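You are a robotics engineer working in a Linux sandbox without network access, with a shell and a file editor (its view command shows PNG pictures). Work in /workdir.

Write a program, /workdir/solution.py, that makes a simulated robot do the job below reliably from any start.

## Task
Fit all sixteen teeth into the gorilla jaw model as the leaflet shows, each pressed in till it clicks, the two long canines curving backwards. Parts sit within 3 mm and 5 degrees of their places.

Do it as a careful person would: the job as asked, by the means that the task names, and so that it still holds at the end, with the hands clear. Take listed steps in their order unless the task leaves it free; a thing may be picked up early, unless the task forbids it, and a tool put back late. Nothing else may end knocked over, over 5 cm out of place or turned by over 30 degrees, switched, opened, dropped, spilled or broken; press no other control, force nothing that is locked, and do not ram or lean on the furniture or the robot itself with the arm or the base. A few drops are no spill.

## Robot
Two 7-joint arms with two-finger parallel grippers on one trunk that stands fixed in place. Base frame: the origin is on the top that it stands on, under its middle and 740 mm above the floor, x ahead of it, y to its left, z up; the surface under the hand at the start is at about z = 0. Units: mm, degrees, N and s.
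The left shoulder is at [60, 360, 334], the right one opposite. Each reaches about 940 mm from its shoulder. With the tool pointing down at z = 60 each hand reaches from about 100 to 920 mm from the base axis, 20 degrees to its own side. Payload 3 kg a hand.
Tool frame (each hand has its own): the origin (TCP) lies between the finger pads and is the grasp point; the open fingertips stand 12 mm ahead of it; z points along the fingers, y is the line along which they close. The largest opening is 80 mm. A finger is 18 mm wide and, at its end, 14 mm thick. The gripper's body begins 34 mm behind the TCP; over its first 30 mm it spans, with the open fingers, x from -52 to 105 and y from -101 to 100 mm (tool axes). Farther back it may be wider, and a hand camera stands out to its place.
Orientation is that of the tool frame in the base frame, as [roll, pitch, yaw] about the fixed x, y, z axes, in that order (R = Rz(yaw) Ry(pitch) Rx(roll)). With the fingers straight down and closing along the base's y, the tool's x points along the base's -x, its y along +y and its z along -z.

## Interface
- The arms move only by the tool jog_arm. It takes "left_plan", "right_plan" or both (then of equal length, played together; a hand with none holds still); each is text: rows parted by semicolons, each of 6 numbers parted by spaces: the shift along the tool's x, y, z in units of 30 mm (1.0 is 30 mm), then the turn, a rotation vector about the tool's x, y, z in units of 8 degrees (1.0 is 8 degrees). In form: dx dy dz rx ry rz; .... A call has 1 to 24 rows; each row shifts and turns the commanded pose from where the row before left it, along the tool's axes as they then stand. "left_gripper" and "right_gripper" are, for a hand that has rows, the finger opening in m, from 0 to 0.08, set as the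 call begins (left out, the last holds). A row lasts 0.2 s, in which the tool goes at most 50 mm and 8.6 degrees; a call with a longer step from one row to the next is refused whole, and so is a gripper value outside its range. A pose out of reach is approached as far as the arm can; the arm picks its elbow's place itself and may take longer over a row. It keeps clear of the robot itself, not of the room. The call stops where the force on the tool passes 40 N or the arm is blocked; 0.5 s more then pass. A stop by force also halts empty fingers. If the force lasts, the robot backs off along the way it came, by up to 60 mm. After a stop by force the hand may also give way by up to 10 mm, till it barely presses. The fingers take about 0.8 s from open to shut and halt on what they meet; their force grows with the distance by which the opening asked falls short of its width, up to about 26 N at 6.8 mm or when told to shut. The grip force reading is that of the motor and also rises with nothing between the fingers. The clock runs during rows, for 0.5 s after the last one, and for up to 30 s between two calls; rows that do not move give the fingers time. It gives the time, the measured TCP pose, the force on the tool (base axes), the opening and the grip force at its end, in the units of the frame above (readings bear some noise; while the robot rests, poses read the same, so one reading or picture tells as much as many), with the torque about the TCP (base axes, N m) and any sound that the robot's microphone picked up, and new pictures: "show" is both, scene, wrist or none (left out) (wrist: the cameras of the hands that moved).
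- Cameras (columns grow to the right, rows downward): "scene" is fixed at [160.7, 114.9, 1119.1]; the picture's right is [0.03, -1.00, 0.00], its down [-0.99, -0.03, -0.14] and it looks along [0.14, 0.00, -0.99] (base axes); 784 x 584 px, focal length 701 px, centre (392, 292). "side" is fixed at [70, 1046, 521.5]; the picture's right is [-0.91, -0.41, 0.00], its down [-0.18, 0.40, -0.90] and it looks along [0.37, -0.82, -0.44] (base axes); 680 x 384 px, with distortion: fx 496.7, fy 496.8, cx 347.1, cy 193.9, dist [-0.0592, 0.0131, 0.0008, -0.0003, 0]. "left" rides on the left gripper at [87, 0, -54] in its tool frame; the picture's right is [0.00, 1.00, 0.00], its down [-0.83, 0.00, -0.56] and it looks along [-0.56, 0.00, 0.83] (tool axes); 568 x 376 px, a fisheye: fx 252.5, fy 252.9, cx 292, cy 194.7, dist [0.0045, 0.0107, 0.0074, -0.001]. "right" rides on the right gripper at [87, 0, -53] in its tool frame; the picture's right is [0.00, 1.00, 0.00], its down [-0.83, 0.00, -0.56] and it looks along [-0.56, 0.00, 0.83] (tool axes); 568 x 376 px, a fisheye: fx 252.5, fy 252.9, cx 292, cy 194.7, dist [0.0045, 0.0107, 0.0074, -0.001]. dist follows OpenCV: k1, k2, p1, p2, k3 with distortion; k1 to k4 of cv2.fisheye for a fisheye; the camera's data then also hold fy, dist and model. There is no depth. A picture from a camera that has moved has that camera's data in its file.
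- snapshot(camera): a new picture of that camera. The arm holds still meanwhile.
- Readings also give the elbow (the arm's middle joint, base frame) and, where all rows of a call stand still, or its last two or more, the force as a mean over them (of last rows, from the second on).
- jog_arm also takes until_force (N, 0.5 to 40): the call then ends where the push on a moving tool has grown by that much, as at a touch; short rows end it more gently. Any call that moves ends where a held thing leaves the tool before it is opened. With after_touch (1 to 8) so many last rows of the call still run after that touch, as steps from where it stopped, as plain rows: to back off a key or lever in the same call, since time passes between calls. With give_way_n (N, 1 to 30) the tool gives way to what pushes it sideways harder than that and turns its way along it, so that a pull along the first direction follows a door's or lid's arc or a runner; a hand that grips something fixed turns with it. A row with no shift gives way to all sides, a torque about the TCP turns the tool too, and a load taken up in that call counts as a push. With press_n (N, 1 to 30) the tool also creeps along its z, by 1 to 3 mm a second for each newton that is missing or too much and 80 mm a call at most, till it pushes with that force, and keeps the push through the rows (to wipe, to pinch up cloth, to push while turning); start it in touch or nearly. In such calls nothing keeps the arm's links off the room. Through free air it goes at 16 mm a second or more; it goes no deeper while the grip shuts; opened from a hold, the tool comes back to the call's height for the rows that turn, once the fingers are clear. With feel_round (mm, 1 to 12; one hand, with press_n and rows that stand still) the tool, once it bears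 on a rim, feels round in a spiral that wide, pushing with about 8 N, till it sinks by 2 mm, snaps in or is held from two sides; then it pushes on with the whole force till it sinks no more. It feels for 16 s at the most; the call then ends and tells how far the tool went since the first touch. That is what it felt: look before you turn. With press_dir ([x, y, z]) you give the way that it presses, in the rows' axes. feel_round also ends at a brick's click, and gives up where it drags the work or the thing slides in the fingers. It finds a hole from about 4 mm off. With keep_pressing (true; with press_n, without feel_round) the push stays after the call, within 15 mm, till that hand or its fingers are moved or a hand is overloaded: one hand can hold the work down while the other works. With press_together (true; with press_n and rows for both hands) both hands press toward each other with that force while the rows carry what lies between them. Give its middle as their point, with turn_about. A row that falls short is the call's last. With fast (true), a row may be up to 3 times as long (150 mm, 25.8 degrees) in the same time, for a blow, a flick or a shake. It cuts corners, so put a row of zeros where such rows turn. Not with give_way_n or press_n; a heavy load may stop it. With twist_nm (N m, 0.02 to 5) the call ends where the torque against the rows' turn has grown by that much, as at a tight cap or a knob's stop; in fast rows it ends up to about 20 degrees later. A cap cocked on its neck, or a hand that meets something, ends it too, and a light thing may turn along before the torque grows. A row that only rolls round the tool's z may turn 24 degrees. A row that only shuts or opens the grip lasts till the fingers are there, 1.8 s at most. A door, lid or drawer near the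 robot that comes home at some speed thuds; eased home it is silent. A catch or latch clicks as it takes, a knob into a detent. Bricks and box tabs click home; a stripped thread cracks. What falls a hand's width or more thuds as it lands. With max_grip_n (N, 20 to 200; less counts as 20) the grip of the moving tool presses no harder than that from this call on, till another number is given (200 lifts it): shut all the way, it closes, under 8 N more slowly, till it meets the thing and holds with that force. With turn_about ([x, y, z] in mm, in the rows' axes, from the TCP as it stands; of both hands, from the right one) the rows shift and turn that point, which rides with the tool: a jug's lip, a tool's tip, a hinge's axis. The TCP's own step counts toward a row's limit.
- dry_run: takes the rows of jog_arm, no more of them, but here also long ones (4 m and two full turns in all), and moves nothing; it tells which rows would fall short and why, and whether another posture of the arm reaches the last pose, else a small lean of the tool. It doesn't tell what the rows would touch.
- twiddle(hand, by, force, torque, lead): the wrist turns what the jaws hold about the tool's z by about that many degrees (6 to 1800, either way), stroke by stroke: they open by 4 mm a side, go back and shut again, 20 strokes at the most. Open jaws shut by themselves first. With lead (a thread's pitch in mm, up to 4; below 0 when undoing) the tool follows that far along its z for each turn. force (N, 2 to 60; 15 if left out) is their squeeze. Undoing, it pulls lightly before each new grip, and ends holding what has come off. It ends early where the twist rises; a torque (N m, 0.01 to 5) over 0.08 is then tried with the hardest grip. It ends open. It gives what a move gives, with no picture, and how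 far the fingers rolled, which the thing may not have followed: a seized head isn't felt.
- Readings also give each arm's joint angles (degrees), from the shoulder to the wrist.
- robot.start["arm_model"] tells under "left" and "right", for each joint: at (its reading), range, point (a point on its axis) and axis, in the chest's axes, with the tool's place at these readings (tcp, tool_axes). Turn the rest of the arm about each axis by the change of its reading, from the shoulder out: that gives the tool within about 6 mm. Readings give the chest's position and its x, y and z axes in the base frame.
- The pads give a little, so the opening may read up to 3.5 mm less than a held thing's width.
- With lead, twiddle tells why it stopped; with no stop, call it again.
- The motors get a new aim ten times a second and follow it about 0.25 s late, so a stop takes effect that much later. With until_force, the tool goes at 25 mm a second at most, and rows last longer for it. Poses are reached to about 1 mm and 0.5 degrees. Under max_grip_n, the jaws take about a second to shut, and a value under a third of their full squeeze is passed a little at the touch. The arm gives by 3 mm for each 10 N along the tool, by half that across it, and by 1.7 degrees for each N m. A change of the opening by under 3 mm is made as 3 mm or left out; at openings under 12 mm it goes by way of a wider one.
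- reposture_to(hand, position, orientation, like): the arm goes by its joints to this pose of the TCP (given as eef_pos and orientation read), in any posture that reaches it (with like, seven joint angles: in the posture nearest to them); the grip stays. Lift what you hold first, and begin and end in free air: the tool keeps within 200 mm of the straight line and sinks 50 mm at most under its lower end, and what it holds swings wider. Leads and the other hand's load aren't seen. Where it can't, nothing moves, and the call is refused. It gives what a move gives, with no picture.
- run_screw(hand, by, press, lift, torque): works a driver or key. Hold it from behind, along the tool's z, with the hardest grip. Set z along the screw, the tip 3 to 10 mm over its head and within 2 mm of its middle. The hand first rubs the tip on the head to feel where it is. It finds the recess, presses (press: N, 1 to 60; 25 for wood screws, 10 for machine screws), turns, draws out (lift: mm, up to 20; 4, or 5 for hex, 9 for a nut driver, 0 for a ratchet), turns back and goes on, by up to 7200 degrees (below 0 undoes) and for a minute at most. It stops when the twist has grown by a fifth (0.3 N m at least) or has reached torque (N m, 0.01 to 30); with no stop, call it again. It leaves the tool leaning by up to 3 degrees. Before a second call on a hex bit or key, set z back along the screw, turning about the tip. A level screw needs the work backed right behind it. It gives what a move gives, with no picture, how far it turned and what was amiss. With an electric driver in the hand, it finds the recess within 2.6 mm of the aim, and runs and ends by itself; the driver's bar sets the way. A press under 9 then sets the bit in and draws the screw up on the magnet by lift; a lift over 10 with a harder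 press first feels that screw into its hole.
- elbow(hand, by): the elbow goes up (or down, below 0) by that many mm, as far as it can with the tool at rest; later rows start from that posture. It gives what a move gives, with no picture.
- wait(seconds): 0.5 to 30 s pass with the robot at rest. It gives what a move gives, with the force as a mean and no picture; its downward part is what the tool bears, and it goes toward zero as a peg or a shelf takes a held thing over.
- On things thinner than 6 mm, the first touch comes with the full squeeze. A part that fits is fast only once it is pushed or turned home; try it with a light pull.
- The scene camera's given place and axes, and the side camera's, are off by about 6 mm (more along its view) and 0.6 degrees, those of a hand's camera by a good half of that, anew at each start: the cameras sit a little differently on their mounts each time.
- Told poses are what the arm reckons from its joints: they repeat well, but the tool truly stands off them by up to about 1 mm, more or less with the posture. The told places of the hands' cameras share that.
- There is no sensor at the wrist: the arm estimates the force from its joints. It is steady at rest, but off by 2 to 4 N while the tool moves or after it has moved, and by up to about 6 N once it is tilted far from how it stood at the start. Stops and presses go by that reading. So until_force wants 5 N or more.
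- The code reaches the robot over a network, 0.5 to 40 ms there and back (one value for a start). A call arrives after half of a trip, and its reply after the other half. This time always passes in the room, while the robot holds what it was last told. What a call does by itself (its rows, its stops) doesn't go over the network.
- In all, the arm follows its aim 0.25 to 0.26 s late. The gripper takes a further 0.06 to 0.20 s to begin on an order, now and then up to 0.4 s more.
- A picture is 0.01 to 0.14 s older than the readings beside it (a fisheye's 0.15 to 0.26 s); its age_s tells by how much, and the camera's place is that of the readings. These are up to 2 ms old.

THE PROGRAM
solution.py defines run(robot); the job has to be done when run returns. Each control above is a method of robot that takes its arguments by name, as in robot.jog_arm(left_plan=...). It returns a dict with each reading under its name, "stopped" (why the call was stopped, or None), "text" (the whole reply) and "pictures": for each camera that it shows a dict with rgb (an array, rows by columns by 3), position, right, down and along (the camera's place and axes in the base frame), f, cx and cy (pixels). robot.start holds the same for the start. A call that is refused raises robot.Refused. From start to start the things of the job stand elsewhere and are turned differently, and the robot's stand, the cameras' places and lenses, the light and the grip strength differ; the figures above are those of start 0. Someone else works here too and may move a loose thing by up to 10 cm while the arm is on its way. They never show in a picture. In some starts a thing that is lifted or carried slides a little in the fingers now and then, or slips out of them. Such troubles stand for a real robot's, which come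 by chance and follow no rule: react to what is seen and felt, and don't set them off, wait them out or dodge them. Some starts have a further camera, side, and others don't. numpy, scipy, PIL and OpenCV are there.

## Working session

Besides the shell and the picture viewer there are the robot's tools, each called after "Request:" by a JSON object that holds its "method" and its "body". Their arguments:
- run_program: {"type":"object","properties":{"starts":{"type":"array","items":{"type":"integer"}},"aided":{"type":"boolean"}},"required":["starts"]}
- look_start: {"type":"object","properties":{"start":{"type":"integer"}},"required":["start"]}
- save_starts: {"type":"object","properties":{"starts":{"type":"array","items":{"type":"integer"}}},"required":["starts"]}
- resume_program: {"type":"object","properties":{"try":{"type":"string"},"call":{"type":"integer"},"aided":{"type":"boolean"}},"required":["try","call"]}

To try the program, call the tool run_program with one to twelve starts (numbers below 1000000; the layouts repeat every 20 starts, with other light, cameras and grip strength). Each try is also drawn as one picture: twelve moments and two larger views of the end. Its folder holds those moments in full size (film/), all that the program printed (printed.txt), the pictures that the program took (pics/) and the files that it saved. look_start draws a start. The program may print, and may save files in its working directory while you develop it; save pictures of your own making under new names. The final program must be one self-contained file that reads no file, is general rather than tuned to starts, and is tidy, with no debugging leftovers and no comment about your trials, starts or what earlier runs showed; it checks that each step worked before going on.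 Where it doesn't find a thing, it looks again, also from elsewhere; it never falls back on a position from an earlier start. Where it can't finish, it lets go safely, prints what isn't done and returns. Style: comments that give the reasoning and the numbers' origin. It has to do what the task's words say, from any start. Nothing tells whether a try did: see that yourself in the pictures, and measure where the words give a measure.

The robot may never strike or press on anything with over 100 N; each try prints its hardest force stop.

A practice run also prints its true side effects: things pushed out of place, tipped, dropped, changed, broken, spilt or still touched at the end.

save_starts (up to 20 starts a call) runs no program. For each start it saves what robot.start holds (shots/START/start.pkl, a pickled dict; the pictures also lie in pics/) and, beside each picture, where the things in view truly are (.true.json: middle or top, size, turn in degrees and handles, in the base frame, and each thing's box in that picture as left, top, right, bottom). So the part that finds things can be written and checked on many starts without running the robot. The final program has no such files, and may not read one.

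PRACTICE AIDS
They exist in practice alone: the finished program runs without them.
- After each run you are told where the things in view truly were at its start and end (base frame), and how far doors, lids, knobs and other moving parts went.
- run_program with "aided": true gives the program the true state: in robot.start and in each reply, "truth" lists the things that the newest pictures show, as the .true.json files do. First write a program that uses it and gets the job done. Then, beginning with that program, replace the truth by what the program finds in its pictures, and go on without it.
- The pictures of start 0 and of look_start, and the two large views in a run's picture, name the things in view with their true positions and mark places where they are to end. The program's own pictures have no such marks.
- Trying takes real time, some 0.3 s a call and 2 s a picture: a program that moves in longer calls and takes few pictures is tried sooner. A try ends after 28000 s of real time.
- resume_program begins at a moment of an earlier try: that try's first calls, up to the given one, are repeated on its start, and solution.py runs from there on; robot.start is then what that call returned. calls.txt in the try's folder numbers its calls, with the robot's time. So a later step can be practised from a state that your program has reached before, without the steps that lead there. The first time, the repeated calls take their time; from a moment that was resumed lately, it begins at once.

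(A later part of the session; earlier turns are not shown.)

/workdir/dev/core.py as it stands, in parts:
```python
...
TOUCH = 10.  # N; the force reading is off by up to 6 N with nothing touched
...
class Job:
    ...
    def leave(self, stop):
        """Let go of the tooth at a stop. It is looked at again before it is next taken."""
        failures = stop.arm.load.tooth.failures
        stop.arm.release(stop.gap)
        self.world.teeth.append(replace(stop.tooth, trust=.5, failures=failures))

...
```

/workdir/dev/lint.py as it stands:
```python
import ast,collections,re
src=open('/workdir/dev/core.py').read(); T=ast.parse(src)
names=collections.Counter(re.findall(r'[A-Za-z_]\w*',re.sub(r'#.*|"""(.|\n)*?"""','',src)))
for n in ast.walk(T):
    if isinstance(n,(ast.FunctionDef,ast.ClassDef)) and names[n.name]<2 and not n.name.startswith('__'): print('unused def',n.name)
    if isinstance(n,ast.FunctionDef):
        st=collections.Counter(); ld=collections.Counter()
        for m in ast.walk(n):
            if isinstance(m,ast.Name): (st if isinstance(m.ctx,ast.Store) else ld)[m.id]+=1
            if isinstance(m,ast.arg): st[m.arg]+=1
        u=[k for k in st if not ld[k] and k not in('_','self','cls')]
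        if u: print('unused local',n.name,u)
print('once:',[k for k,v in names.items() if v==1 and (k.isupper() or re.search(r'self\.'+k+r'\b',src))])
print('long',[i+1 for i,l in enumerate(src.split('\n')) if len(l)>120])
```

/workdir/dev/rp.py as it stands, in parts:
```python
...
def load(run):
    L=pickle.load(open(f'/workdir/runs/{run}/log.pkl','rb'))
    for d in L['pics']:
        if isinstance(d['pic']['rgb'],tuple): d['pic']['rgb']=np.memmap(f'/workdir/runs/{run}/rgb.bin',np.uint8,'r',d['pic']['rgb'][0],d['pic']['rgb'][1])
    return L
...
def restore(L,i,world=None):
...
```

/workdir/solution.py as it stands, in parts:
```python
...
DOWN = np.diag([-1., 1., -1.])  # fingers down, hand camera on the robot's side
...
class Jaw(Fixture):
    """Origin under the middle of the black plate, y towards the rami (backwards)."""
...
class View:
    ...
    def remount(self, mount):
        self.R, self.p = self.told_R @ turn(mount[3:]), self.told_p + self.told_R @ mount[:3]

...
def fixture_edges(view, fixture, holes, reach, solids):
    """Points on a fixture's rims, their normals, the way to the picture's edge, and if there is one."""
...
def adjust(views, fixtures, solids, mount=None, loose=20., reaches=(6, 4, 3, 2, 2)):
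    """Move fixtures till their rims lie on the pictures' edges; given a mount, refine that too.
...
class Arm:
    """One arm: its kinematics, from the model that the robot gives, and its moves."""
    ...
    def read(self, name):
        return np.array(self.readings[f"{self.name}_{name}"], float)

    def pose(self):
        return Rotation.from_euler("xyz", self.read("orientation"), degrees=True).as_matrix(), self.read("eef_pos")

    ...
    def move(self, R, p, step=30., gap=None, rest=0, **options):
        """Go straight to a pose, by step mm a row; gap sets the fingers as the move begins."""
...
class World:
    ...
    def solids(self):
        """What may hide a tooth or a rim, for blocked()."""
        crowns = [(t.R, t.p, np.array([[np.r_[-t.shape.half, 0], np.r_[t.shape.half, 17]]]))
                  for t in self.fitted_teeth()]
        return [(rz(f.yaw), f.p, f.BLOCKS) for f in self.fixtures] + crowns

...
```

```bash
cd /workdir && cp dev/final_045.py solution.py; grep -n "PLATE\|BLOCKS\|until_force\|TOUCH" solution.py; sed -n '/^def adjust/,/^def read_holes/p' solution.py
```

```text
231:    BLOCKS = np.array([[[-99, -51, 0], [99, 51, TOP]]])
236:    HALF, PLATE, TOP, SEAT = np.array([95, 130]), 10., 49.5, 51.6
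238:    BLOCKS = np.array([[[-95, -130, 0], [95, 130, PLATE]],
241:                       [[-65, 72, PLATE], [-46, 127, 94]], [[46, 72, PLATE], [65, 127, 94]]])  # rami
656:        top = solid(Rack.BLOCKS, 15)
659:        gums, plate = solid(Jaw.BLOCKS[1:4], 12), solid(Jaw.BLOCKS[:1], 15)
663:                (Jaw.PLATE, ["dark", "grey"], lambda xy: .5 * plate(xy) * ~inside(xy, (-70, -115), (70, 130)))]
722:    found = [scan_border(view, fixture, *border(0, 0, fixture.HALF - .3, fixture.BLOCKS[0, 1, 2], 14, .9),
1044:JAW_SKIN = np.vstack([box_skin(*block, 5) for block in Jaw.BLOCKS])
1045:RACK_SKIN = box_skin(*Rack.BLOCKS[0], 5)
1099:        return [(rz(f.yaw), f.p, f.BLOCKS) for f in self.fixtures] + crowns
1103:        rami = (rz(self.jaw.yaw), self.jaw.p, Jaw.BLOCKS[4:] + [[-4], [4]])
1109:        tops = {0.} if not any(f.covers(view.on_level(pixel, f.BLOCKS[0, 1, 2]), -25) for f in self.fixtures) else set()
1111:            tops |= {high[2] for low, high in fixture.BLOCKS[:4]
1132:                   for fixture in self.fixtures for local in [fixture.local(points)] for low, high in fixture.BLOCKS)
1137:                    for fixture in self.fixtures for low, high in fixture.BLOCKS)
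1640:TOUCH = 10.  # N; the force reading is off by up to 6 N with nothing touched
1808:        view, before = self.look_at(fixture.p + fixture.TOP * UP, arms, 330), fixture.place(fixture.BLOCKS[0])
1814:        return length(fixture.place(fixture.BLOCKS[0]) - before).max() > 4
1896:        reply = arm.move(stop.R, stop.p, until_force=TOUCH)
1946:            arm.move(stop.R, p + short * UP, until_force=TOUCH)
1999:        if arm.move(stop.R, stop.p, until_force=TOUCH)["stopped"]:
2002:        arm.shift(stop.way, step=2., until_force=1.5 * TOUCH)
2021:        arm.move(stop.R, stop.p, until_force=TOUCH)
def adjust(views, fixtures, solids, mount=None, loose=20., reaches=(6, 4, 3, 2, 2)):
    """Move fixtures till their rims lie on the pictures' edges; given a mount, refine that too.

    fixtures pairs each with its empty holes; loose is how far they may be off. Returns
    the mount and, for each fixture, how many rim points were looked at and how many met.
    """
    first = np.array([[*f.p, f.yaw] for f, _ in fixtures]).ravel()
    count, calibrate = len(first), mount is not None
    # Unknowns: x, y, z and yaw of each fixture, the mount, and for each view the arm's
    # error of about half a mm. The mount's spread is the stated one; a fixture's height is
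    # known, but the arm's idea of it is not.
    spread = np.r_[np.tile([loose, loose, .3 if calibrate else .7, loose / 3], len(fixtures)),
                   np.array([4, 4, 4, .5, .5, .5]) if calibrate else np.full(6, 1e-3),
                   np.tile([.5, .5, .5, .06, .06, .06] if calibrate else np.full(6, 1e-3), len(views))]
    state = np.zeros(len(spread))
    state[2:count:4] = first[2::4]
    state[count:count + 6] = mount if calibrate else 0
    for reach in reaches:
        H, g, met = np.diag(spread ** -2.), -state / spread ** 2, np.zeros((len(fixtures), 2))
        for (j, view), (i, (fixture, holes)) in itertools.product(enumerate(views), enumerate(fixtures)):
            own = slice(count + 6 * j + 6, count + 6 * j + 12)
            if calibrate:
                view.remount(state[count:count + 6] + state[own])
            points, normals, off, found = fixture_edges(view, fixture, holes, reach, solids())
            slopes, J = view.slopes(points, normals), np.zeros((len(points), len(state)))
            J[:, 4 * i:4 * i + 4] = np.c_[slopes, np.radians(np.cross(points - fixture.p, slopes)[:, 2])]
            J[:, count:count + 6] = J[:, own] = -np.c_[slopes @ view.R,
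                                                       np.radians(np.cross(points - view.p, slopes)) @ view.R]
            weight = found * edge_weight(off, reach) / 3  # the three points of a side err alike
            H += J.T @ (J * weight[:, None])
            g += J.T @ (weight * off)
            met[i] += len(off), (found & (abs(off) < 1)).sum()
        change = np.linalg.solve(H, g)
        state += change
        for (fixture, _), step in zip(fixtures, change[:count].reshape(-1, 4)):
            fixture.p, fixture.yaw = fixture.p + step[:3], fixture.yaw + step[3]
    return state[count:count + 6], met


# ---------------------------------------------------------------- arms

# The hand as boxes in the tool frame, mirrored in y: x from, x to, y from, y to,
# z from, z to, and the berth that each keeps. The sizes are the robot's stated
# ones, with the outline that its cameras show of it. The fingers' y is counted
# from the pad's face.
FINGERS = np.array([[-9, 9, 0, 14.5, -8, 12.5, 1],
                    [-10, 10, 0, 21, -16, -8, 2],
                    [-11, 11, 0, 27, -34, -16, 2]], float)
HAND = np.array([[-20, 20, -102, 102, -110, -34, 3],     # body
                 [-52, -20, -17, 17, -80, -43, 3],       # block opposite the camera
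                 [77, 98, -13, 13, -82, -47, 4],         # camera, in two steps
                 [98, 111, -13, 13, -82, -60, 4],
                 [20, 91, -13, 13, -100, -65, 4],        # its stalk
                 [-22, 22, -97, 97, -152, -110, 8],      # button pad and cable
                 [-46, 46, -46, 46, -290, -110, 10]], float)  # last link
CORNERS = np.array(list(itertools.product((0, 1), (2, 3), (4, 5))))
# Balls round the wrist, the forearm and the elbow: how far from the wrist to the elbow, how far
# to the inner side, where the forearm bends round the wrist's motor, and the radius with its berth.
LINK_SHARES = np.array([0, 0, .2, .25, .5, .75, 1])[:, None]
LINK_ASIDES = np.array([0, 88, 68, 0, 0, 0, 0])[:, None]
LINK_RADII = np.array([80, 65, 60, 85, 100, 90, 105])
WRIST = 210.   # from the TCP back to the wrist's middle
TRAVEL = 145.  # TCP height for going about: a held root then clears the rami (94) and the canines


def hand_boxes(shut, gap):
    """The hand's boxes while the fingers move between two openings."""
    return np.vstack([FINGERS + np.array([0, 0, shut, gap, 0, 0, 0]) / 2, HAND])


def underside(boxes, R):
    """How far the hand, berths included, reaches below its TCP."""
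    corners = boxes[:, CORNERS]
    heights = corners[..., 0] * R[2, 0] - abs(corners[..., 1] * R[2, 1]) + corners[..., 2] * R[2, 2]
    return (boxes[:, 6] - heights.min(1)).max()


def hand_room(obstacles, boxes, R, p):
    """Least room, beyond its berths, between the hand and obstacles (rows of x, y, z, radius).

    Nothing here overhangs, so where the hand has room it can also come straight down.
    """
    if underside(boxes, R) > p[2]:
        return -99.
    local = (obstacles[:, :3] - p) @ R
    near = (abs(local - (30, 0, -140)) - obstacles[:, 3:] < (110, 130, 180)).all(1)
    x, y, z = local[near].T[..., None]
    out = np.array([np.maximum(boxes[:, i] - v, v - boxes[:, i + 1]) for i, v in ((0, x), (2, abs(y)), (4, z))])
    apart = np.sqrt(np.square(np.maximum(out, 0)).sum(0)) + np.minimum(out.max(0), 0)  # below 0 inside a box
    return (apart - boxes[:, 6] - obstacles[near, 3:]).min(initial=20.)


def link_room(obstacles, balls):
    """The same for the wrist, the forearm and the elbow."""
    low = (balls[..., 2] - LINK_RADII).min()
    near = obstacles[obstacles[:, 2] + obstacles[:, 3] > low - 30]
    return (length(balls[..., None, :] - near[:, :3]) - LINK_RADII[:, None] - near[:, 3]).min(initial=low)


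class Arm:
    """One arm: its kinematics, from the model that the robot gives, and its moves."""

    def __init__(self, robot, name, readings):
        self.robot, self.name, self.readings = robot, name, readings
        self.side = 1 if name == "left" else -1
        model = robot.start["arm_model"][name]
        chest_R, chest_p = np.array(readings["chest axes"]).T, np.array(readings["chest position"])
        self.zero = np.array(model["at"])
        self.low, self.high = np.array(model["range"]).T
        self.low[5] = -10  # folded further back, the hand comes near its own forearm
        self.points = np.array(model["point"]) @ chest_R.T + chest_p
        self.axes = unit(np.array(model["axis"]) @ chest_R.T)
        self.cross = np.array([np.cross(np.eye(3), axis) for axis in self.axes])
        self.tcp = chest_R @ model["tcp"] + chest_p
        self.tool = Rotation.from_matrix(chest_R @ np.array(model["tool_axes"]).T).as_matrix()
        self.shoulder = self.points[0]
        self.aim = R, p = self.pose()
        self.eye = (robot.start["pictures"][name]["position"] - p) @ R  # its camera's told place, in the tool frame
        self.mount = np.zeros(6)  # how the camera truly sits, see View
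        self.mat = None           # the mat's colour in the camera's first picture; later ones may not show it
        self.load = None          # the stop at which it shut on a tooth, till it opens again
        self.clicks = 0           # how many the microphone has picked up during this arm's moves
        self.balked = []          # places of the wrist to which the robot wouldn't go
        self.balks = 0            # how many of the last moves in a row were such

    def read(self, name):
        return np.array(self.readings[f"{self.name}_{name}"], float)

    def pose(self):
        return Rotation.from_euler("xyz", self.read("orientation"), degrees=True).as_matrix(), self.read("eef_pos")

    def chain(self, q):
        """Tool poses, joint points and joint axes for many rows of joint angles."""
        angle = np.radians(q - self.zero)[..., None, None]
        steps = np.eye(3) + np.sin(angle) * self.cross + (1 - np.cos(angle)) * (self.cross @ self.cross)
        R, shift = np.tile(np.eye(3), (len(q), 1, 1)), np.zeros((len(q), 3))
        points, axes = np.empty((2, len(q), 7, 3))
        for i in range(7):
            points[:, i], axes[:, i] = R @ self.points[i] + shift, R @ self.axes[i]
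            R = R @ steps[:, i]
            shift = points[:, i] - R @ self.points[i]
        return R @ self.tool, R @ self.tcp + shift, points, axes

    def balls(self, q):
        points, axes = self.chain(np.atleast_2d(q))[2:]
        return points[:, 4:5] + LINK_SHARES * (points[:, 3:4] - points[:, 4:5]) - self.side * LINK_ASIDES * axes[:, 5:6]

    def strain(self, q):
        """A posture's cost and its slope: joints near their ends, or the elbow swung aside."""
        below, above = np.exp((self.low - q) / 10), np.exp((q - self.high) / 10)
        swing = np.array([0, 0, 1, 0, .3, 0, 0]) / 70 ** 2
        return (4 * (below + above) + swing * q * q).sum(-1), .4 * (above - below) + 2 * swing * q

    def postures(self, R, p):
        """Three first guesses for each tool pose: elbow up, and swung to either side."""
        q = np.repeat([[0., 0, 0, 130, 0, 50, 0], [-45, 25, 45, 130, -30, 40, 0],
                       [45, 25, -45, 130, 30, 40, 0]], len(p), 0)
        R, p = np.tile(R, (3, 1, 1)), np.tile(p, (3, 1))
        q[:, 0] -= self.side * bearing((p - WRIST * R[:, :, 2] - self.shoulder).T)  # the arms mirror each other
        rest = self.chain(q)[0].transpose(0, 2, 1) @ R
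        roll = -self.side * np.degrees(np.arctan2(rest[:, 1, 0] - rest[:, 0, 1], rest[:, 0, 0] + rest[:, 1, 1]))
        middle = (self.low[6] + self.high[6]) / 2
        q[:, 6] = (roll - middle + 180) % 360 - 180 + middle
        return q

    def solve(self, R, p, near=None):
        """Joint angles and their strain (inf: out of reach) for many tool poses."""
        count = len(p)
        q = self.postures(R, p) if near is None else near
        R, p = np.tile(R, (len(q) // count, 1, 1)), np.tile(p, (len(q) // count, 1))
        for step in range(30):
            q = np.clip(q, self.low, self.high)
            now_R, now_p, points, axes = self.chain(q)
            error = np.hstack([(p - now_p) / 300, np.cross(now_R, R, axis=1).sum(2) / 2])
            J = np.concatenate([np.cross(axes, now_p[:, None] - points) / 300, axes], 2)
            # The spare joint is spent on easing the strain, save in the last steps.
            ease = np.clip(-12 * self.strain(q)[1], -.15, .15) * (step < 26)
            need = error - (ease[:, None] @ J)[:, 0]
            weights = np.linalg.solve(J.transpose(0, 2, 1) @ J + 1e-3 * np.eye(6), need[..., None])
            change = np.degrees((J @ weights)[..., 0] + ease)
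            q = q + change / np.maximum(1, abs(change).max(1, keepdims=True) / 20)
        # The robot's own moves want a few degrees to spare in each joint.
        good = (abs(error).max(1) < 2e-3) & (np.minimum(q - self.low, self.high - q).min(1) > 4)
        good &= (now_R * R).sum((1, 2)) > 2
        strain = np.where(good, self.strain(q)[0], np.inf).reshape(-1, count)
        best = strain.argmin(0)
        return q.reshape(-1, count, 7)[best, np.arange(count)], strain.min(0)

    def above(self, R, p):
        """The TCP's place at the height of travel, where the wrist is level with the shoulders.

        The arm can't fold it nearer its own than 345 mm; wrist and hand keep clear of the other.
        """
        other = self.shoulder * (1, -1, 1)
        for shoulder, back, least in ((self.shoulder, WRIST, 345), (other, WRIST, 285), (other, 50, 250)):
            out = (p - back * R[..., 2] - shoulder) * (1, 1, 0)
            p = p + (np.maximum(least - length(out), 0) * (p[..., 2] < TRAVEL - 1))[..., None] * unit(out)
        return np.maximum(p, (-np.inf, -np.inf, TRAVEL))

    def note(self, reply, R, p):
        """Keep the readings and the commanded pose, from which the next rows start."""
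        self.readings.update(reply)
        self.clicks += "snap" in str(reply.get("heard"))
        self.aim = self.pose() if reply["stopped"] else (R, p)
        return reply

    def confirm(self, reply):
        """A move through free air has to end where it was meant to."""
        (R, p), (aim_R, aim_p) = self.pose(), self.aim
        if reply["stopped"] or length(p - aim_p) > 4 or length(turn_of(R.T @ aim_R)) > 3:
            if not reply["stopped"]:
                self.balked.append(aim_p - WRIST * aim_R[:, 2])
                self.balks += 1
            self.aim = R, p
            raise Setback("the tooth slipped out" if self.load and not self.holding()
                          else f"the {self.name} arm didn't get to its aim")
        self.balks = 0

    def move(self, R, p, step=30., gap=None, rest=0, **options):
        """Go straight to a pose, by step mm a row; gap sets the fingers as the move begins."""
        from_R, from_p = self.aim
        spin = turn_of(from_R.T @ R)
        count = int(max(length(p - from_p) / step, length(spin) / 6)) + 1
        rows = [np.r_[(from_R @ turn(spin * i / count)).T @ (p - from_p) / 30, spin / 8] / count
                for i in range(count)] + [np.zeros(6)] * rest
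        if gap is not None:
            options[f"{self.name}_gripper"] = float(np.clip(gap, 0, 80)) / 1000
        for first in range(0, len(rows), 24):
< truncated lines 253-1114 >
...nts if all(length((p - q)[:2]) > 30 or d < e for q, e in looked)]
            if not points:
                break
            looked.append(points[0])
            with suppress(Setback):  # a place that can't be looked at is left out
                point, distance = points[0]
                view = self.look_at(point, self.arms, distance, azimuth)
                self.follow(view, point)
                world.take_in(view)
        self.hints, self.lost = [], {kind: max(self.missing(kind), 0) for kind in ORDER}

    def inspect(self):
        """See from above that every tooth that clicked is in its socket; if not, that socket is open again."""
        world, jaw = self.world, self.world.jaw
        view = self.look_at(jaw.p + jaw.TOP * UP, self.arms, 230)
        self.follow(view, jaw.p)
        for socket in list(world.fitted):
            rows, columns, labels = Sketch(view, jaw.seated(socket)).pixels()
            if view.shows["ivory"][rows, columns][labels == LABELS.index("ivory")].mean() < .25:
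                print(f"Beginning anew: the {socket.kind} that clicked isn't in its socket.")
                world.fitted.remove(socket)

    # ------------------------------------------------------------ taking and bringing

    @staticmethod
    def alike(stop, other):
        """So that a picture taken for the one serves for the other."""
        return (stop.arm is other.arm and length((stop.p - other.p)[:2]) < 15
                and length(turn_of(stop.R.T @ other.R)) < 20)

    def approach(self, stop, plan):
        """Bring a hand over a tooth. plan gives the possible stops for it, and is asked again after a close look."""
        world, daring = self.world, self.planner.daring + 1  # a close look makes things surer
        for look in range(4):
            tooth, view = stop.tooth, self.hover(stop, HOVER)
            away = self.follow(view, tooth.p, search_lost=look == 0)
            if view.plain(tooth, world.solids() + world.pale_solids()) > .6:  # else the last picture has to do
                tooth.trust = 0.
            world.take_in(view)
            same = [t for t in world.teeth
                    if t.kind == tooth.kind and length(t.middle - tooth.middle) < 14 and t.trust > .3]
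            if not same:
                self.hints.append(tooth.middle)
                raise Setback(f"the {tooth.kind} isn't where it was")
            self.planner.daring = daring
            before, stop = stop, min(plan(same[0]), key=self.planner.effort, default=None)
            if stop is None:
                raise Setback(f"from close by, there is no room to take the {tooth.kind}")
            if self.alike(stop, before) and not away:
                stop.arm.grip(stop.gap)
                stop.arm.reach(stop.R, np.r_[stop.p[:2], stop.arm.aim[1][2]])
                return stop
        raise Setback(f"the plan for the {tooth.kind} doesn't settle")

    def take(self, stop):
        arm, tooth = stop.arm, stop.tooth
        reply = arm.move(stop.R, stop.p, until_force=TOUCH)
        if reply["stopped"]:
            self.planner.barred.append(stop)
            raise Setback(f"the hand met something on its way down to the {tooth.kind}")
        arm.confirm(reply)
        width = arm.grip(0)
        self.world.teeth.remove(tooth)
        self.hints.append(tooth.middle)
        arm.load = stop
        if not min(2 * tooth.shape.half.min(), stop.hold.width) - 5 < width < stop.hold.width + 3:
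            arm.release(stop.gap)
            self.world.teeth.append(replace(tooth, trust=0.))
            raise Setback(f"the fingers missed the {tooth.kind}")

    def bring(self, take, targets):
        """Carry the held tooth over the best target and aim there from a picture; gives the stop to go down to."""
        arm, kind = take.arm, take.tooth.kind
        stop, sought = self.planner.best(list(targets(take.hold)), [arm]), []
        for _ in range(5):
            if stop is None:
                raise Setback(f"the {kind} can't be brought anywhere as it is held")
            # With its tip 25 mm over the rim, the root doesn't hide the hole from the camera.
            view = self.hover(stop, 25 + SHAPES[kind].depth - stop.drop)
            if not arm.holding():
                raise Setback(f"the {kind} slipped out")
            R, p = arm.pose()
            held = squared(find_held(view, arm.load.hold.tooth(kind, R, p), R, p, arm.read("finger_gap")), R[:, 1])
            hold = Hold(held.R.T @ R, (p - held.p) @ held.R, take.hold.width)
            arm.load, view.hand[-1] = replace(take, hold=hold), held.solid(.5)
            away = not self.refresh(view, stop.fixture, stop.tooth.p) and stop.fixture not in sought
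            if away:
                sought.append(stop.fixture)
                self.find_again(stop.fixture, [arm])
            before, stop = stop, self.planner.best(list(targets(hold)), [arm])
            if stop and self.alike(stop, before) and not away:
                return stop
        raise Setback(f"the aim for the {kind} doesn't settle")

    @staticmethod
    def enter(stop, short):
        """Lower a root into its hole, to this much short of the stop.

        Where the tip meets the rim, it is tried nearer the camera and farther from it:
        that is the way in which a picture errs most. A tip finds its hole from 2.4 mm off.
        """
        arm, along = stop.arm, unit(stop.R[:, 0] * (1, 1, 0))
        rim = stop.p[2] - stop.drop + stop.tooth.shape.depth  # the TCP's height at which the tip is level with it
        for aside in (0, 3, -3, 6, -6):
            p = stop.p + aside * along
            arm.reach(stop.R, np.r_[p[:2], max(arm.aim[1][2], rim + 5)])
            arm.move(stop.R, p + short * UP, until_force=TOUCH)
            if not arm.holding():
                break
            if arm.pose()[1][2] < rim - 5:
                return
            arm.reach(stop.R, np.r_[p[:2], max(arm.aim[1][2], rim) + 5])
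        raise Setback(f"the {stop.tooth.kind}'s root didn't find the hole")

    def leave(self, stop):
        """Let go of the tooth at a stop. It is looked at again before it is next taken."""
        failures = stop.arm.load.tooth.failures
        stop.arm.release(stop.gap)
        self.world.teeth.append(replace(stop.tooth, trust=.5, failures=failures))

    def stand_up(self, take, targets):
        """From lying to standing in a rack."""
        self.take(take)
        stop = self.bring(take, targets)
        self.enter(stop, 0.)
        self.leave(stop)

    def fit(self, take, targets):
        """From standing to its socket."""
        self.take(take)
        stop = self.bring(take, targets)
        arm, clicks = stop.arm, stop.arm.clicks
        self.enter(stop, 3.)
        # The arm is a spring of 3 mm for each 10 N, so steps of 2 mm raise the push by 7 N each.
        # A socket takes up to 25 N, and the reading may be 6 N off.
        for _ in range(14):
            if arm.clicks > clicks or arm.read("contact_force")[2] > 32 or not arm.holding():
                break
            if arm.shift(-2 * UP, step=1.)["stopped"]:
                break
        arm.move(*arm.pose())  # take the push off before the fingers let go
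        if arm.clicks == clicks:
            self.leave(stop)
            raise Setback(f"the {take.tooth.kind} didn't click")
        arm.release(stop.gap)
        self.world.fitted.append(stop.hole)

    def shift(self, take, targets):
        """From a tight place to a clearing."""
        self.take(take)
        stop = self.planner.best(list(targets(take.hold)), [take.arm])
        if stop is None:
            raise Setback(f"no clearing is in reach of the {take.tooth.kind}")
        self.set_down(stop)

    def drag(self, stop):
        """Out of a corner, with the fingertips: slowly, and no further if it catches on something."""
        arm, tooth = stop.arm, stop.tooth
        idle = arm.read("contact_force")[2]
        if arm.move(stop.R, stop.p, until_force=TOUCH)["stopped"]:
            for _ in range(2):  # it has met the tooth early: set the push to what was meant
                arm.shift((.3 * (arm.read("contact_force")[2] - idle) - (stop.press or -1)) * UP)
        arm.shift(stop.way, step=2., until_force=1.5 * TOUCH)
        arm.shift(30 * UP)
        self.planner.strokes.append(stop)
        self.world.teeth.remove(tooth)
        for other in self.world.teeth:  # it may have pushed its neighbours: the next picture fits them anew
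            if length(other.middle - tooth.middle - stop.way / 2) < 70:
                other.trust = min(other.trust, .4)
        self.world.teeth.append(replace(tooth.moved(np.eye(3), stop.way / 2), trust=0.))
        self.seek()
        for stayed in [seen for seen in self.world.teeth if length(seen.middle - tooth.middle) < 5]:
            stayed.failures = tooth.failures
            raise Setback(f"the {tooth.kind} didn't come along")

    def set_down(self, stop):
        arm = stop.arm
        self.travel(stop)
        arm.reach(stop.R, stop.p + HOVER * UP)
        if not arm.holding():
            raise Setback("the tooth slipped out")
        arm.move(stop.R, stop.p, until_force=TOUCH)
        self.leave(stop)

    def let_go(self):
        """Put back what a hand still holds; or note where it fell."""
        for arm in [arm for arm in self.arms if arm.load]:
            arm.grip(0)  # a stop may have halted the empty fingers
            if arm.holding():
                self.set_down(arm.load)
            else:
                self.hints.append(arm.aim[1] * (1, 1, 0))
                arm.load = None

    # ------------------------------------------------------------ the whole

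    def moves(self, kind):
        """Groups of moves that bring a tooth of this kind nearer its socket, the more direct ones first.

        A move is a tooth, what gives the stops to begin it with, and what carries it out from one of them.
        """
        world, planner = self.world, self.planner

        def carry(tooth, finish, holds, targets):
            return tooth, lambda seen: planner.pairs(seen, holds, targets, self.arms), partial(finish, targets=targets)

        def clear(tooth):
            return carry(tooth, self.shift, level_holds, partial(spot_stops, planner.spots(tooth)))

        def topple(tooth):
            return carry(tooth, self.shift, partial(level_holds, leans=(30, 45)),
                         partial(topple_stops, kind, planner.clearings(tooth.p, tooth)[:40:4]))

        # First those that have fallen across the sockets, or that the fitted ones would shut in.
        urgent = [tooth for tooth in world.teeth if tooth.floor == Jaw.TOP or planner.shut_in(tooth)]
        yield [clear(tooth) for tooth in urgent]
        yield [(tooth, planner.drags, self.drag) for tooth in urgent]
        teeth = [tooth for tooth in world.teeth if tooth.kind == kind]
        yield [carry(tooth, self.fit, upright_holds, partial(planner.socket_stops, kind))
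               for tooth in teeth if tooth.tilt < 30]
        seats = planner.seats(kind)
        yield [carry(tooth, self.stand_up, upright_holds if tooth.tilt < 30 else leaning_holds,
                     partial(rack_stops, seats)) for tooth in teeth if tooth.tilt < 135]
        yield [topple(tooth) for tooth in teeth if tooth.tilt > 110]  # on its cusps or its blade
        # A tooth in a tight place is moved to a clearing; failing that, one that may be in its way.
        near = 130 if planner.daring else 60  # in the way of a hand that lies nearly flat, or just of the fingers
        others = [other for other in world.teeth if other not in teeth
                  and (other.floor or any(length(other.middle - tooth.middle) < near for tooth in teeth))]
        lying = [tooth for group in (teeth, others) for tooth in sorted(group, key=lambda tooth: tooth.failures)
                 if not tooth.planted and (seats or tooth.floor)]
        for tooth in lying:
            yield [clear(tooth)]
        for tooth in lying:
            yield [(tooth, planner.drags, self.drag)]

    def advance(self, kind):
        """Make the best move for this kind. False where there is none."""
        # A tooth that keeps failing waits till all else has been tried; so does a move with hardly any berth.
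        for patience, daring in ((4, 0.), (9, 0.), (12, 2.2)):
            self.planner.daring = daring
            for group in self.moves(kind):
                options = [(stop, plan, move) for tooth, plan, move in group
                           if tooth.failures < patience for stop in plan(tooth)]
                if options:
                    stop, plan, move = min(options, key=lambda option: option[0].cost + option[0].tooth.failures)
                    stop.tooth.failures += 1
                    move(self.approach(stop, plan))
                    self.hints, self.planner.doubt = [], 0
                    return True
        return False

    def fit_all(self, kind):
        searches = 0
        for tooth in self.world.teeth:  # being moved out of another's way doesn't count against it
            tooth.failures = 0
        for _ in range(60):
            try:
                self.let_go()
                if not self.world.open_sockets(kind):
                    self.inspect()
                    if not self.world.open_sockets(kind):
                        return
                self.seek(120. * searches)
                if not self.advance(kind):
                    searches += 1
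                    if searches == 3:
                        break
                    self.lost[kind] = 0
                    for tooth in self.world.teeth:  # nothing can be done as things seem: look afresh
                        tooth.trust *= tooth.kind != kind
            except Setback as setback:
                print(f"Beginning anew: {setback}.")
                self.planner.rethink()
        print(f"Not every {kind} could be fitted; going on with the other teeth.")

    def persist(self, step):
        """Try a step up to three times."""
        for _ in range(3):
            try:
                step()
                return True
            except Setback as setback:
                print(f"Trying again: {setback}.")
        return False

    def run(self):
        if not self.persist(self.survey):
            print("Not done: the jaw and the racks weren't found, so no tooth is fitted.")
            return
        for kind in 2 * ORDER:  # what had to be left out may be within reach once the other teeth are out of its way
            if self.world.open_sockets(kind):
                self.fit_all(kind)
        self.persist(self.let_go)
        for arm in self.arms:
            self.persist(partial(self.travel, arm.rest))
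        undone = [socket.kind for socket in self.world.jaw.holes if socket not in self.world.fitted]
        print(f"Not done: {', '.join(undone)}." if undone else "All sixteen teeth have clicked home.")


def run(robot):
    Job(robot).run()
```

```bash
cd /workdir && sed -n 690,735p solution.py; cat > dev/t54.py <<'EOF'
exec(open('/workdir/dev/rp.py').read().split("if __name__")[0])
for run in sys.argv[1:]:
    L=load(run)
    for cam in ('left','right'):
        idx=[i for i,d in enumerate(L['pics']) if d['cam']==cam][:8]
        w0=L['pics'][20]['world']
        for plate in (10,11,12,13):
            Jaw.BLOCKS[0,1,2]=plate
            views=[]; 
            for i in idx:
                job,arm,v=restore(L,i,w0); v.remount(L['pics'][20]['mount'][cam]); views.append(v)
            w=job.world; rack=w.racks[cam=='right']
            mount,met=adjust(views,[(w.jaw,w.jaw.holes),(rack,rack.holes)],w.solids,L['pics'][20]['mount'][cam],3.,(3,2,2))
            offs=[]
            for v in views:
                P,N,off,found=fixture_edges(v,w.jaw,[],3,w.solids()); offs+=list(off[found])
            offs=np.array(offs); print(run,cam,plate,len(offs),'mean %.2f rms %.2f'%(offs.mean(),np.sqrt((offs**2).mean())),np.round(w.jaw.p,2).tolist(),met.ravel())
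EOF
python dev/t54.py 044_start229 044_start231 044_start232
```

```text
    """Points on the straight middles of a rectangle's sides, and their outward normals."""
    normals = np.repeat([[1., 0, 0], [-1, 0, 0], [0, 1, 0], [0, -1, 0]], count, 0)
    along = np.tile(np.linspace(-share, share, count), 4)[:, None] * abs(normals[:, [1, 0, 2]])
    return (normals + along) * np.r_[half, 0] + (x, y, z), normals


def hole_border(fixture, hole):
    half = SHAPES[hole.kind].socket + fixture.PLAY
    return border(hole.x, hole.y, half[::-1] if hole.yaw else half, fixture.TOP, 3, .5)


def scan_border(view, fixture, points, normals, mix, reach, solids, far_only=False):
    """The visible ones of these border points, their normals in the picture, and the steps across them.

    mix is the blend of red, green and blue that rises outwards there.
    """
    placed, outward = fixture.place(points), normals @ rz(fixture.yaw).T
    uv = view.project(placed)
    across = unit(view.project(placed + .1 * np.cross(UP, outward)) - uv)[:, ::-1] * (1, -1)
    scale = ((view.project(placed + .1 * outward) - uv) * across).sum(1) / .1
    seen = view.frames(placed) & (abs(scale) > .6) & ~blocked(view.p, placed + UP, solids + view.hand)
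    if far_only:  # a near edge borders on its own side wall and hardly shows
        seen &= ((view.p - placed) * outward).sum(1) < 0
    across = (across * np.sign(scale)[:, None])[seen]
    if not seen.any():
        return points[seen], across, np.zeros((0, 8 * reach + 25))
    return points[seen], across, steps_in(view.scan(view.rgb, uv[seen], across, reach) @ np.float32(mix))


def fixture_edges(view, fixture, holes, reach, solids):
    """Points on a fixture's rims, their normals, the way to the picture's edge, and if there is one."""
    rack = isinstance(fixture, Rack)
    found = [scan_border(view, fixture, *border(0, 0, fixture.HALF - .3, fixture.BLOCKS[0, 1, 2], 14, .9),
                         (.5, .5, -1) if rack else (0, 1, 0), reach, solids, far_only=True)]
    if holes:
        rims = map(np.vstack, zip(*[hole_border(fixture, hole) for hole in holes]))
        found.append(scan_border(view, fixture, *rims, (0, .5, .5) if rack else (1, 0, 0), reach, solids))
    points, normals, strength = map(np.concatenate, zip(*found))
    off, strength = peaks(strength, np.ones_like(strength))
    return fixture.place(points), normals, off, strength > 3


def read_holes(view, rack):
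    """Each hole of a rack is made for one kind of tooth, lengthwise or across: tell them by their size."""
    holes, radii = [], np.arange(2, 16, .25)
    starts, outward = border(0, 0, np.zeros(2), Rack.TOP, 1, 0)
044_start229 left 10 156 mean 0.13 rms 0.53 [425.96, 27.55, 0.24] [1223. 1188.  614.  609.]
044_start229 left 11 156 mean -0.09 rms 0.56 [425.95, 27.54, 0.19] [1223. 1192.  614.  610.]
044_start229 left 12 156 mean -0.31 rms 0.68 [425.96, 27.53, 0.18] [1223. 1173.  614.  610.]
044_start229 left 13 163 mean -0.54 rms 0.98 [425.97, 27.53, 0.19] [1230. 1152.  614.  610.]
044_start229 right 10 163 mean 0.12 rms 0.29 [426.67, 28.42, 0.1] [1267. 1227.  116.  113.]
044_start229 right 11 163 mean -0.03 rms 0.33 [426.66, 28.46, 0.04] [1267. 1232.  116.  113.]
044_start229 right 12 163 mean -0.18 rms 0.45 [426.64, 28.5, -0.0] [1267. 1228.  116.  113.]
044_start229 right 13 163 mean -0.35 rms 0.64 [426.63, 28.51, -0.02] [1267. 1202.  116.  113.]
044_start231 left 10 163 mean 0.17 rms 0.46 [443.65, 61.69, 0.18] [1162. 1131.  613.  590.]
044_start231 left 11 163 mean -0.03 rms 0.49 [443.66, 61.66, 0.12] [1162. 1137.  612.  589.]
044_start231 left 12 165 mean -0.26 rms 0.64 [443.67, 61.65, 0.1] [1164. 1129.  609.  584.]
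044_start231 left 13 167 mean -0.54 rms 0.88 [443.68, 61.66, 0.11] [1167. 1097.  594.  582.]
044_start231 right 10 175 mean 0.15 rms 0.51 [443.82, 62.43, 0.3] [1325. 1279.  656.  598.]
044_start231 right 11 183 mean 0.06 rms 0.83 [443.81, 62.48, 0.23] [1336. 1282.  656.  599.]
044_start231 right 12 184 mean -0.16 rms 0.88 [443.8, 62.5, 0.2] [1336. 1271.  657.  597.]
044_start231 right 13 181 mean -0.39 rms 0.95 [443.8, 62.5, 0.2] [1335. 1241.  657.  597.]
044_start232 left 10 126 mean 0.02 rms 0.23 [262.98, 69.1, 0.23] [1081. 1054.  558.  552.]
044_start232 left 11 126 mean -0.19 rms 0.37 [262.98, 69.09, 0.18] [1081. 1054.  559.  553.]
044_start232 left 12 127 mean -0.44 rms 0.62 [262.97, 69.08, 0.15] [1083. 1045.  559.  553.]
044_start232 left 13 128 mean -0.72 rms 0.90 [262.96, 69.06, 0.14] [1084. 1026.  559.  553.]
044_start232 right 10 173 mean 0.20 rms 0.50 [263.23, 69.38, 0.43] [1201. 1156.  631.  629.]
044_start232 right 11 188 mean 0.09 rms 0.69 [263.21, 69.42, 0.35] [1219. 1156.  631.  629.]
044_start232 right 12 189 mean -0.19 rms 0.78 [263.18, 69.43, 0.32] [1220. 1149.  630.  627.]
044_start232 right 13 194 mean -0.49 rms 0.97 [263.17, 69.42, 0.33] [1229. 1121.  631.  628.]
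```

```bash
cd /workdir && python - <<'EOF'
src=open('dev/final_045.py').read().rsplit('def run(robot):',1)[0]
src+='''
def run(robot):
    readings = dict(robot.start)
    arm = Arm.__new__(Arm)
    arm.robot, arm.name, arm.readings, arm.clicks, arm.load, arm.balked, arm.balks = robot, "right", readings, 0, None, [], 0
    arm.aim = arm.pose()
    R = DOWN
    for x, y, z in ((402, -165, 41), (420, -120, 41), (429, 40, 63), (376, 140, 63), (324, 90, 63)):
        arm.move(arm.aim[0], np.r_[arm.aim[1][:2], 150.])
        arm.move(R, np.array([x, y, 150.]), gap=0)
        arm.move(R, np.array([x, y, z + 10.]))
        reply = arm.move(R, np.array([x, y, z - 12.]), step=1., until_force=6)
        print(x, y, arm.read("eef_pos"), arm.read("contact_force"), bool(reply["stopped"]))
    arm.move(R, np.r_[arm.aim[1][:2], 150.])
'''
open('solution.py','w').write(src)
EOF
```

```text
(no output)
```

Request:
{"method": "resume_program", "body": {"try": "045_start246", "call": 82}}

```text
start 246: the program ran to its end; ended at 171 s after 21 calls; force stops 0; side effects: none; picture: runs/050_start246/film.png
truly, at the start (base frame, mm): gorilla jaw model middle [423.0, 90.0, 47.0], turned -90.0 degrees; molar tooth middle [322.0, 315.0, 11.0], turned 43.0 degrees; incisor tooth middle [377.0, -47.0, 7.0], turned -26.0 degrees; canine tooth middle [267.0, 525.0, 11.0], turned 93.0 degrees; premolar tooth middle [388.0, 218.0, 10.0], turned -44.0 degrees; molar tooth middle [304.0, 404.0, 12.0], turned -139.0 degrees; incisor tooth middle [495.0, 299.0, 9.0], turned 34.0 degrees; molar tooth middle [418.0, 500.0, 12.0], turned 44.0 degrees; premolar tooth middle [290.0, 229.0, 10.0], turned 119.0 degrees; molar tooth middle [481.0, -198.0, 12.0], turned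 155.0 degrees; premolar tooth middle [472.0, -285.0, 10.0], turned -121.0 degrees; incisor tooth middle [529.0, -51.0, 7.0], turned 1.0 degrees; molar tooth middle [535.0, -144.0, 11.0], turned 58.0 degrees; premolar tooth middle [527.0, -220.0, 10.0], turned -4.0 degrees; canine tooth middle [495.0, -27.0, 11.0], turned 59.0 degrees; molar tooth middle [322.0, -158.0, 11.0], turned 83.0 degrees
truly, at the end (base frame, mm): gorilla jaw model middle [423.0, 90.0, 47.0], turned -90.0 degrees; molar tooth middle [322.0, 315.0, 11.0], turned 43.0 degrees; incisor tooth middle [377.0, -47.0, 7.0], turned -26.0 degrees; canine tooth middle [267.0, 525.0, 11.0], turned 93.0 degrees; premolar tooth middle [388.0, 218.0, 10.0], turned -44.0 degrees; molar tooth middle [304.0, 404.0, 12.0], turned -139.0 degrees; incisor tooth middle [495.0, 299.0, 9.0], turned 34.0 degrees; molar tooth middle [418.0, 500.0, 12.0], turned 44.0 degrees; premolar tooth middle [290.0, 229.0, 10.0], turned 119.0 degrees; molar tooth middle [480.0, -198.0, 11.0], turned 157.0 degrees; premolar tooth middle [472.0, -285.0, 10.0], turned -121.0 degrees; incisor tooth middle [505.0, -104.0, 7.0], turned -6.0 degrees; molar tooth middle [535.0, -144.0, 11.0], turned 58.0 degrees; premolar tooth middle [527.0, -220.0, 10.0], turned -4.0 degrees; canine tooth middle [465.0, -34.0, 11.0], turned 63.0 degrees; molar tooth middle [322.0, -158.0, 11.0], turned 83.0 degrees
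402 -165 [ 402.1 -164.6   41.6] [-1.8  3.9 -0.9] True
420 -120 [ 420.4 -120.3   40.9] [ 0.   0.6 -0.5] True
429 40 [428.   40.3  65.4] [-2.7  0.2 -0.1] True
376 140 [376.  139.6  65.3] [-1.5  2.1  0.3] True
324 90 [324.8  89.6  65.5] [-2.4  1.5  0.4] True
```

```bash
cd /workdir && ls src && cat dev/ed.py dev/mk.sh && grep -n "TOUCH = \|^TRAVEL\|PLATE, TOP" src/*.py
```

```text
a_base.py
b_models.py
c_view.py
d_fix.py
e_arm.py
f_world.py
g_plan.py
h_job.py
def sub(path, old, new):
    path = '/workdir/src/' + path + '.py'
    s = open(path).read(); assert s.count(old) == 1, (path, old[:70], s.count(old)); open(path, 'w').write(s.replace(old, new))
#!/bin/bash
# mk.sh [stop_after]: build the debug solution
cd /workdir/src; cat a_base.py b_models.py c_view.py d_fix.py e_arm.py f_world.py g_plan.py h_job.py > /workdir/dev/core.py
cat /workdir/dev/core.py /workdir/dev/dbg.py | sed "s/^STOP_AFTER = None/STOP_AFTER = ${1:-None}/" > /workdir/solution.py
python -m pyflakes /workdir/dev/core.py 2>/dev/null || python -m py_compile /workdir/solution.py
src/b_models.py:152:    HALF, PLATE, TOP, SEAT = np.array([95, 130]), 10., 49.5, 51.6
src/e_arm.py:24:TRAVEL = 145.  # TCP height for going about: a held root then clears the rami (94) and the canines
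src/h_job.py:3:TOUCH = 10.  # N; the force reading is off by up to 6 N with nothing touched
```

```bash
cd /workdir && python - <<'EOF'
import sys; sys.path.insert(0,'/workdir/dev'); from ed import sub
sub('b_models', "np.array([95, 130]), 10., 49.5, 51.6", "np.array([95, 130]), 12., 49.5, 51.6")
sub('h_job', "TOUCH = 10.  # N; the force reading is off by up to 6 N with nothing touched\n\n", "")
sub('e_arm', "clears the rami (94) and the canines\n", "clears the rami (94) and the canines\nTOUCH = 10.    # N; the force reading is off by up to 6 N with nothing touched\n")
sub('e_arm', "    def shift(self, by, **options):", '''    def feel(self, R, p):
        """Go to a pose or to the first touch, at 12 mm a second: a hard finger's blow grows with its speed."""
        return self.move(R, p, step=2.4, until_force=TOUCH)

    def shift(self, by, **options):''')
sub('h_job', "reply = arm.move(stop.R, stop.p, until_force=TOUCH)", "reply = arm.feel(stop.R, stop.p)")
sub('h_job', "if arm.move(stop.R, stop.p, until_force=TOUCH)[\"stopped\"]:", "if arm.feel(stop.R, stop.p)[\"stopped\"]:")
sub('h_job', "        arm.move(stop.R, stop.p, until_force=TOUCH)\n        self.leave(stop)", "        arm.feel(stop.R, stop.p)\n        self.leave(stop)")
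EOF
bash dev/mk.sh; cp dev/core.py solution.py; diff dev/final_045.py solution.py; python dev/lint.py; sed -n 1632,1648p solution.py
```

```text
236c236
<     HALF, PLATE, TOP, SEAT = np.array([95, 130]), 10., 49.5, 51.6
---
>     HALF, PLATE, TOP, SEAT = np.array([95, 130]), 12., 49.5, 51.6
813a814
> TOUCH = 10.    # N; the force reading is off by up to 6 N with nothing touched
987a989,992
>     def feel(self, R, p):
>         """Go to a pose or to the first touch, at 12 mm a second: a hard finger's blow grows with its speed."""
>         return self.move(R, p, step=2.4, until_force=TOUCH)
> 
1640,1641d1644
< TOUCH = 10.  # N; the force reading is off by up to 6 N with nothing touched
< 
1896c1899
<         reply = arm.move(stop.R, stop.p, until_force=TOUCH)
---
>         reply = arm.feel(stop.R, stop.p)
1999c2002
<         if arm.move(stop.R, stop.p, until_force=TOUCH)["stopped"]:
---
>         if arm.feel(stop.R, stop.p)["stopped"]:
2021c2024
<         arm.move(stop.R, stop.p, until_force=TOUCH)
---
>         arm.feel(stop.R, stop.p)
once: ['INTER_LINEAR', 'MORPH_OPEN', 'DIST_L2', 'TM_CCORR']
long []
            # Leaning the shoulder back and folding the elbow draws the hand up and in.
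            aside = size * (self.chance.normal(size=7) * (8, 6, 8, 8, 8, 12, 0) + (0, -14, 0, 8, 0, 0, 0))
            # Out of a twisted posture, some joints have to turn before the others.
            ahead = (attempt > 120) * self.chance.uniform(size=7) * (goal - start)
            way = [start, goal] if size == 0 else [start, *np.clip([start + ahead + aside, goal + aside],
                                                                   arm.low + 6, arm.high - 6), goal]
            legs = (np.linspace(a, b, int((abs(b - a) / (3, 3, 3, 3, 6, 6, 10)).max()) + 2)
                    for a, b in zip(way, way[1:]))
            if all((rooms(leg) >= least).all() for leg in legs):
                return way[1:]
        raise Setback(f"the {arm.name} arm finds no clear way")
# ---------------------------------------------------------------- the job


def find_held(view, guess, R, p, gap):
    """The tooth in a hand at this pose, for it may have slid or turned between the pads."""
    # In the fingers' shade a crown may look black, and its sides can't be told from the pads.
```

```bash
cd /workdir && printf '\n\n' >> src/g_plan.py && bash dev/mk.sh; cp dev/core.py solution.py; cp solution.py dev/final_051.py; cp -r src /tmp/src_051; grep -n -B2 "^# ------" solution.py | cut -c1-90; python dev/lint.py; python -m pyflakes solution.py
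```

```text
27-from scipy.spatial.transform import Rotation
28-
29:# ---------------------------------------------------------------- geometry
--
83-
84-
85:# ---------------------------------------------------------------- the parts
--
247-
248-
249:# ---------------------------------------------------------------- pictures
--
408-
409-
410:# ---------------------------------------------------------------- finding teeth
--
630-                    tooth.trust = float(view.sight(tooth.p) * met ** 2 * seen)
631-        return best
632:# ---------------------------------------------------------------- finding the jaw, th
--
788-
789-
790:# ---------------------------------------------------------------- arms
--
1037-
1038-
1039:# ---------------------------------------------------------------- what is where
--
1176-            if length(place - rack.local(tooth.p)[:2]) < 5 and all((h.x, h.y) != (x, 
1177-                rack.holes.append(Hole(tooth.kind, x, y, round((bearing(tooth.R[:, 0]
1178:# ---------------------------------------------------------------- planning
--
1643-
1644-
1645:# ---------------------------------------------------------------- the job
once: ['INTER_LINEAR', 'MORPH_OPEN', 'DIST_L2', 'TM_CCORR']
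long []
python3.13: No module named pyflakes
```

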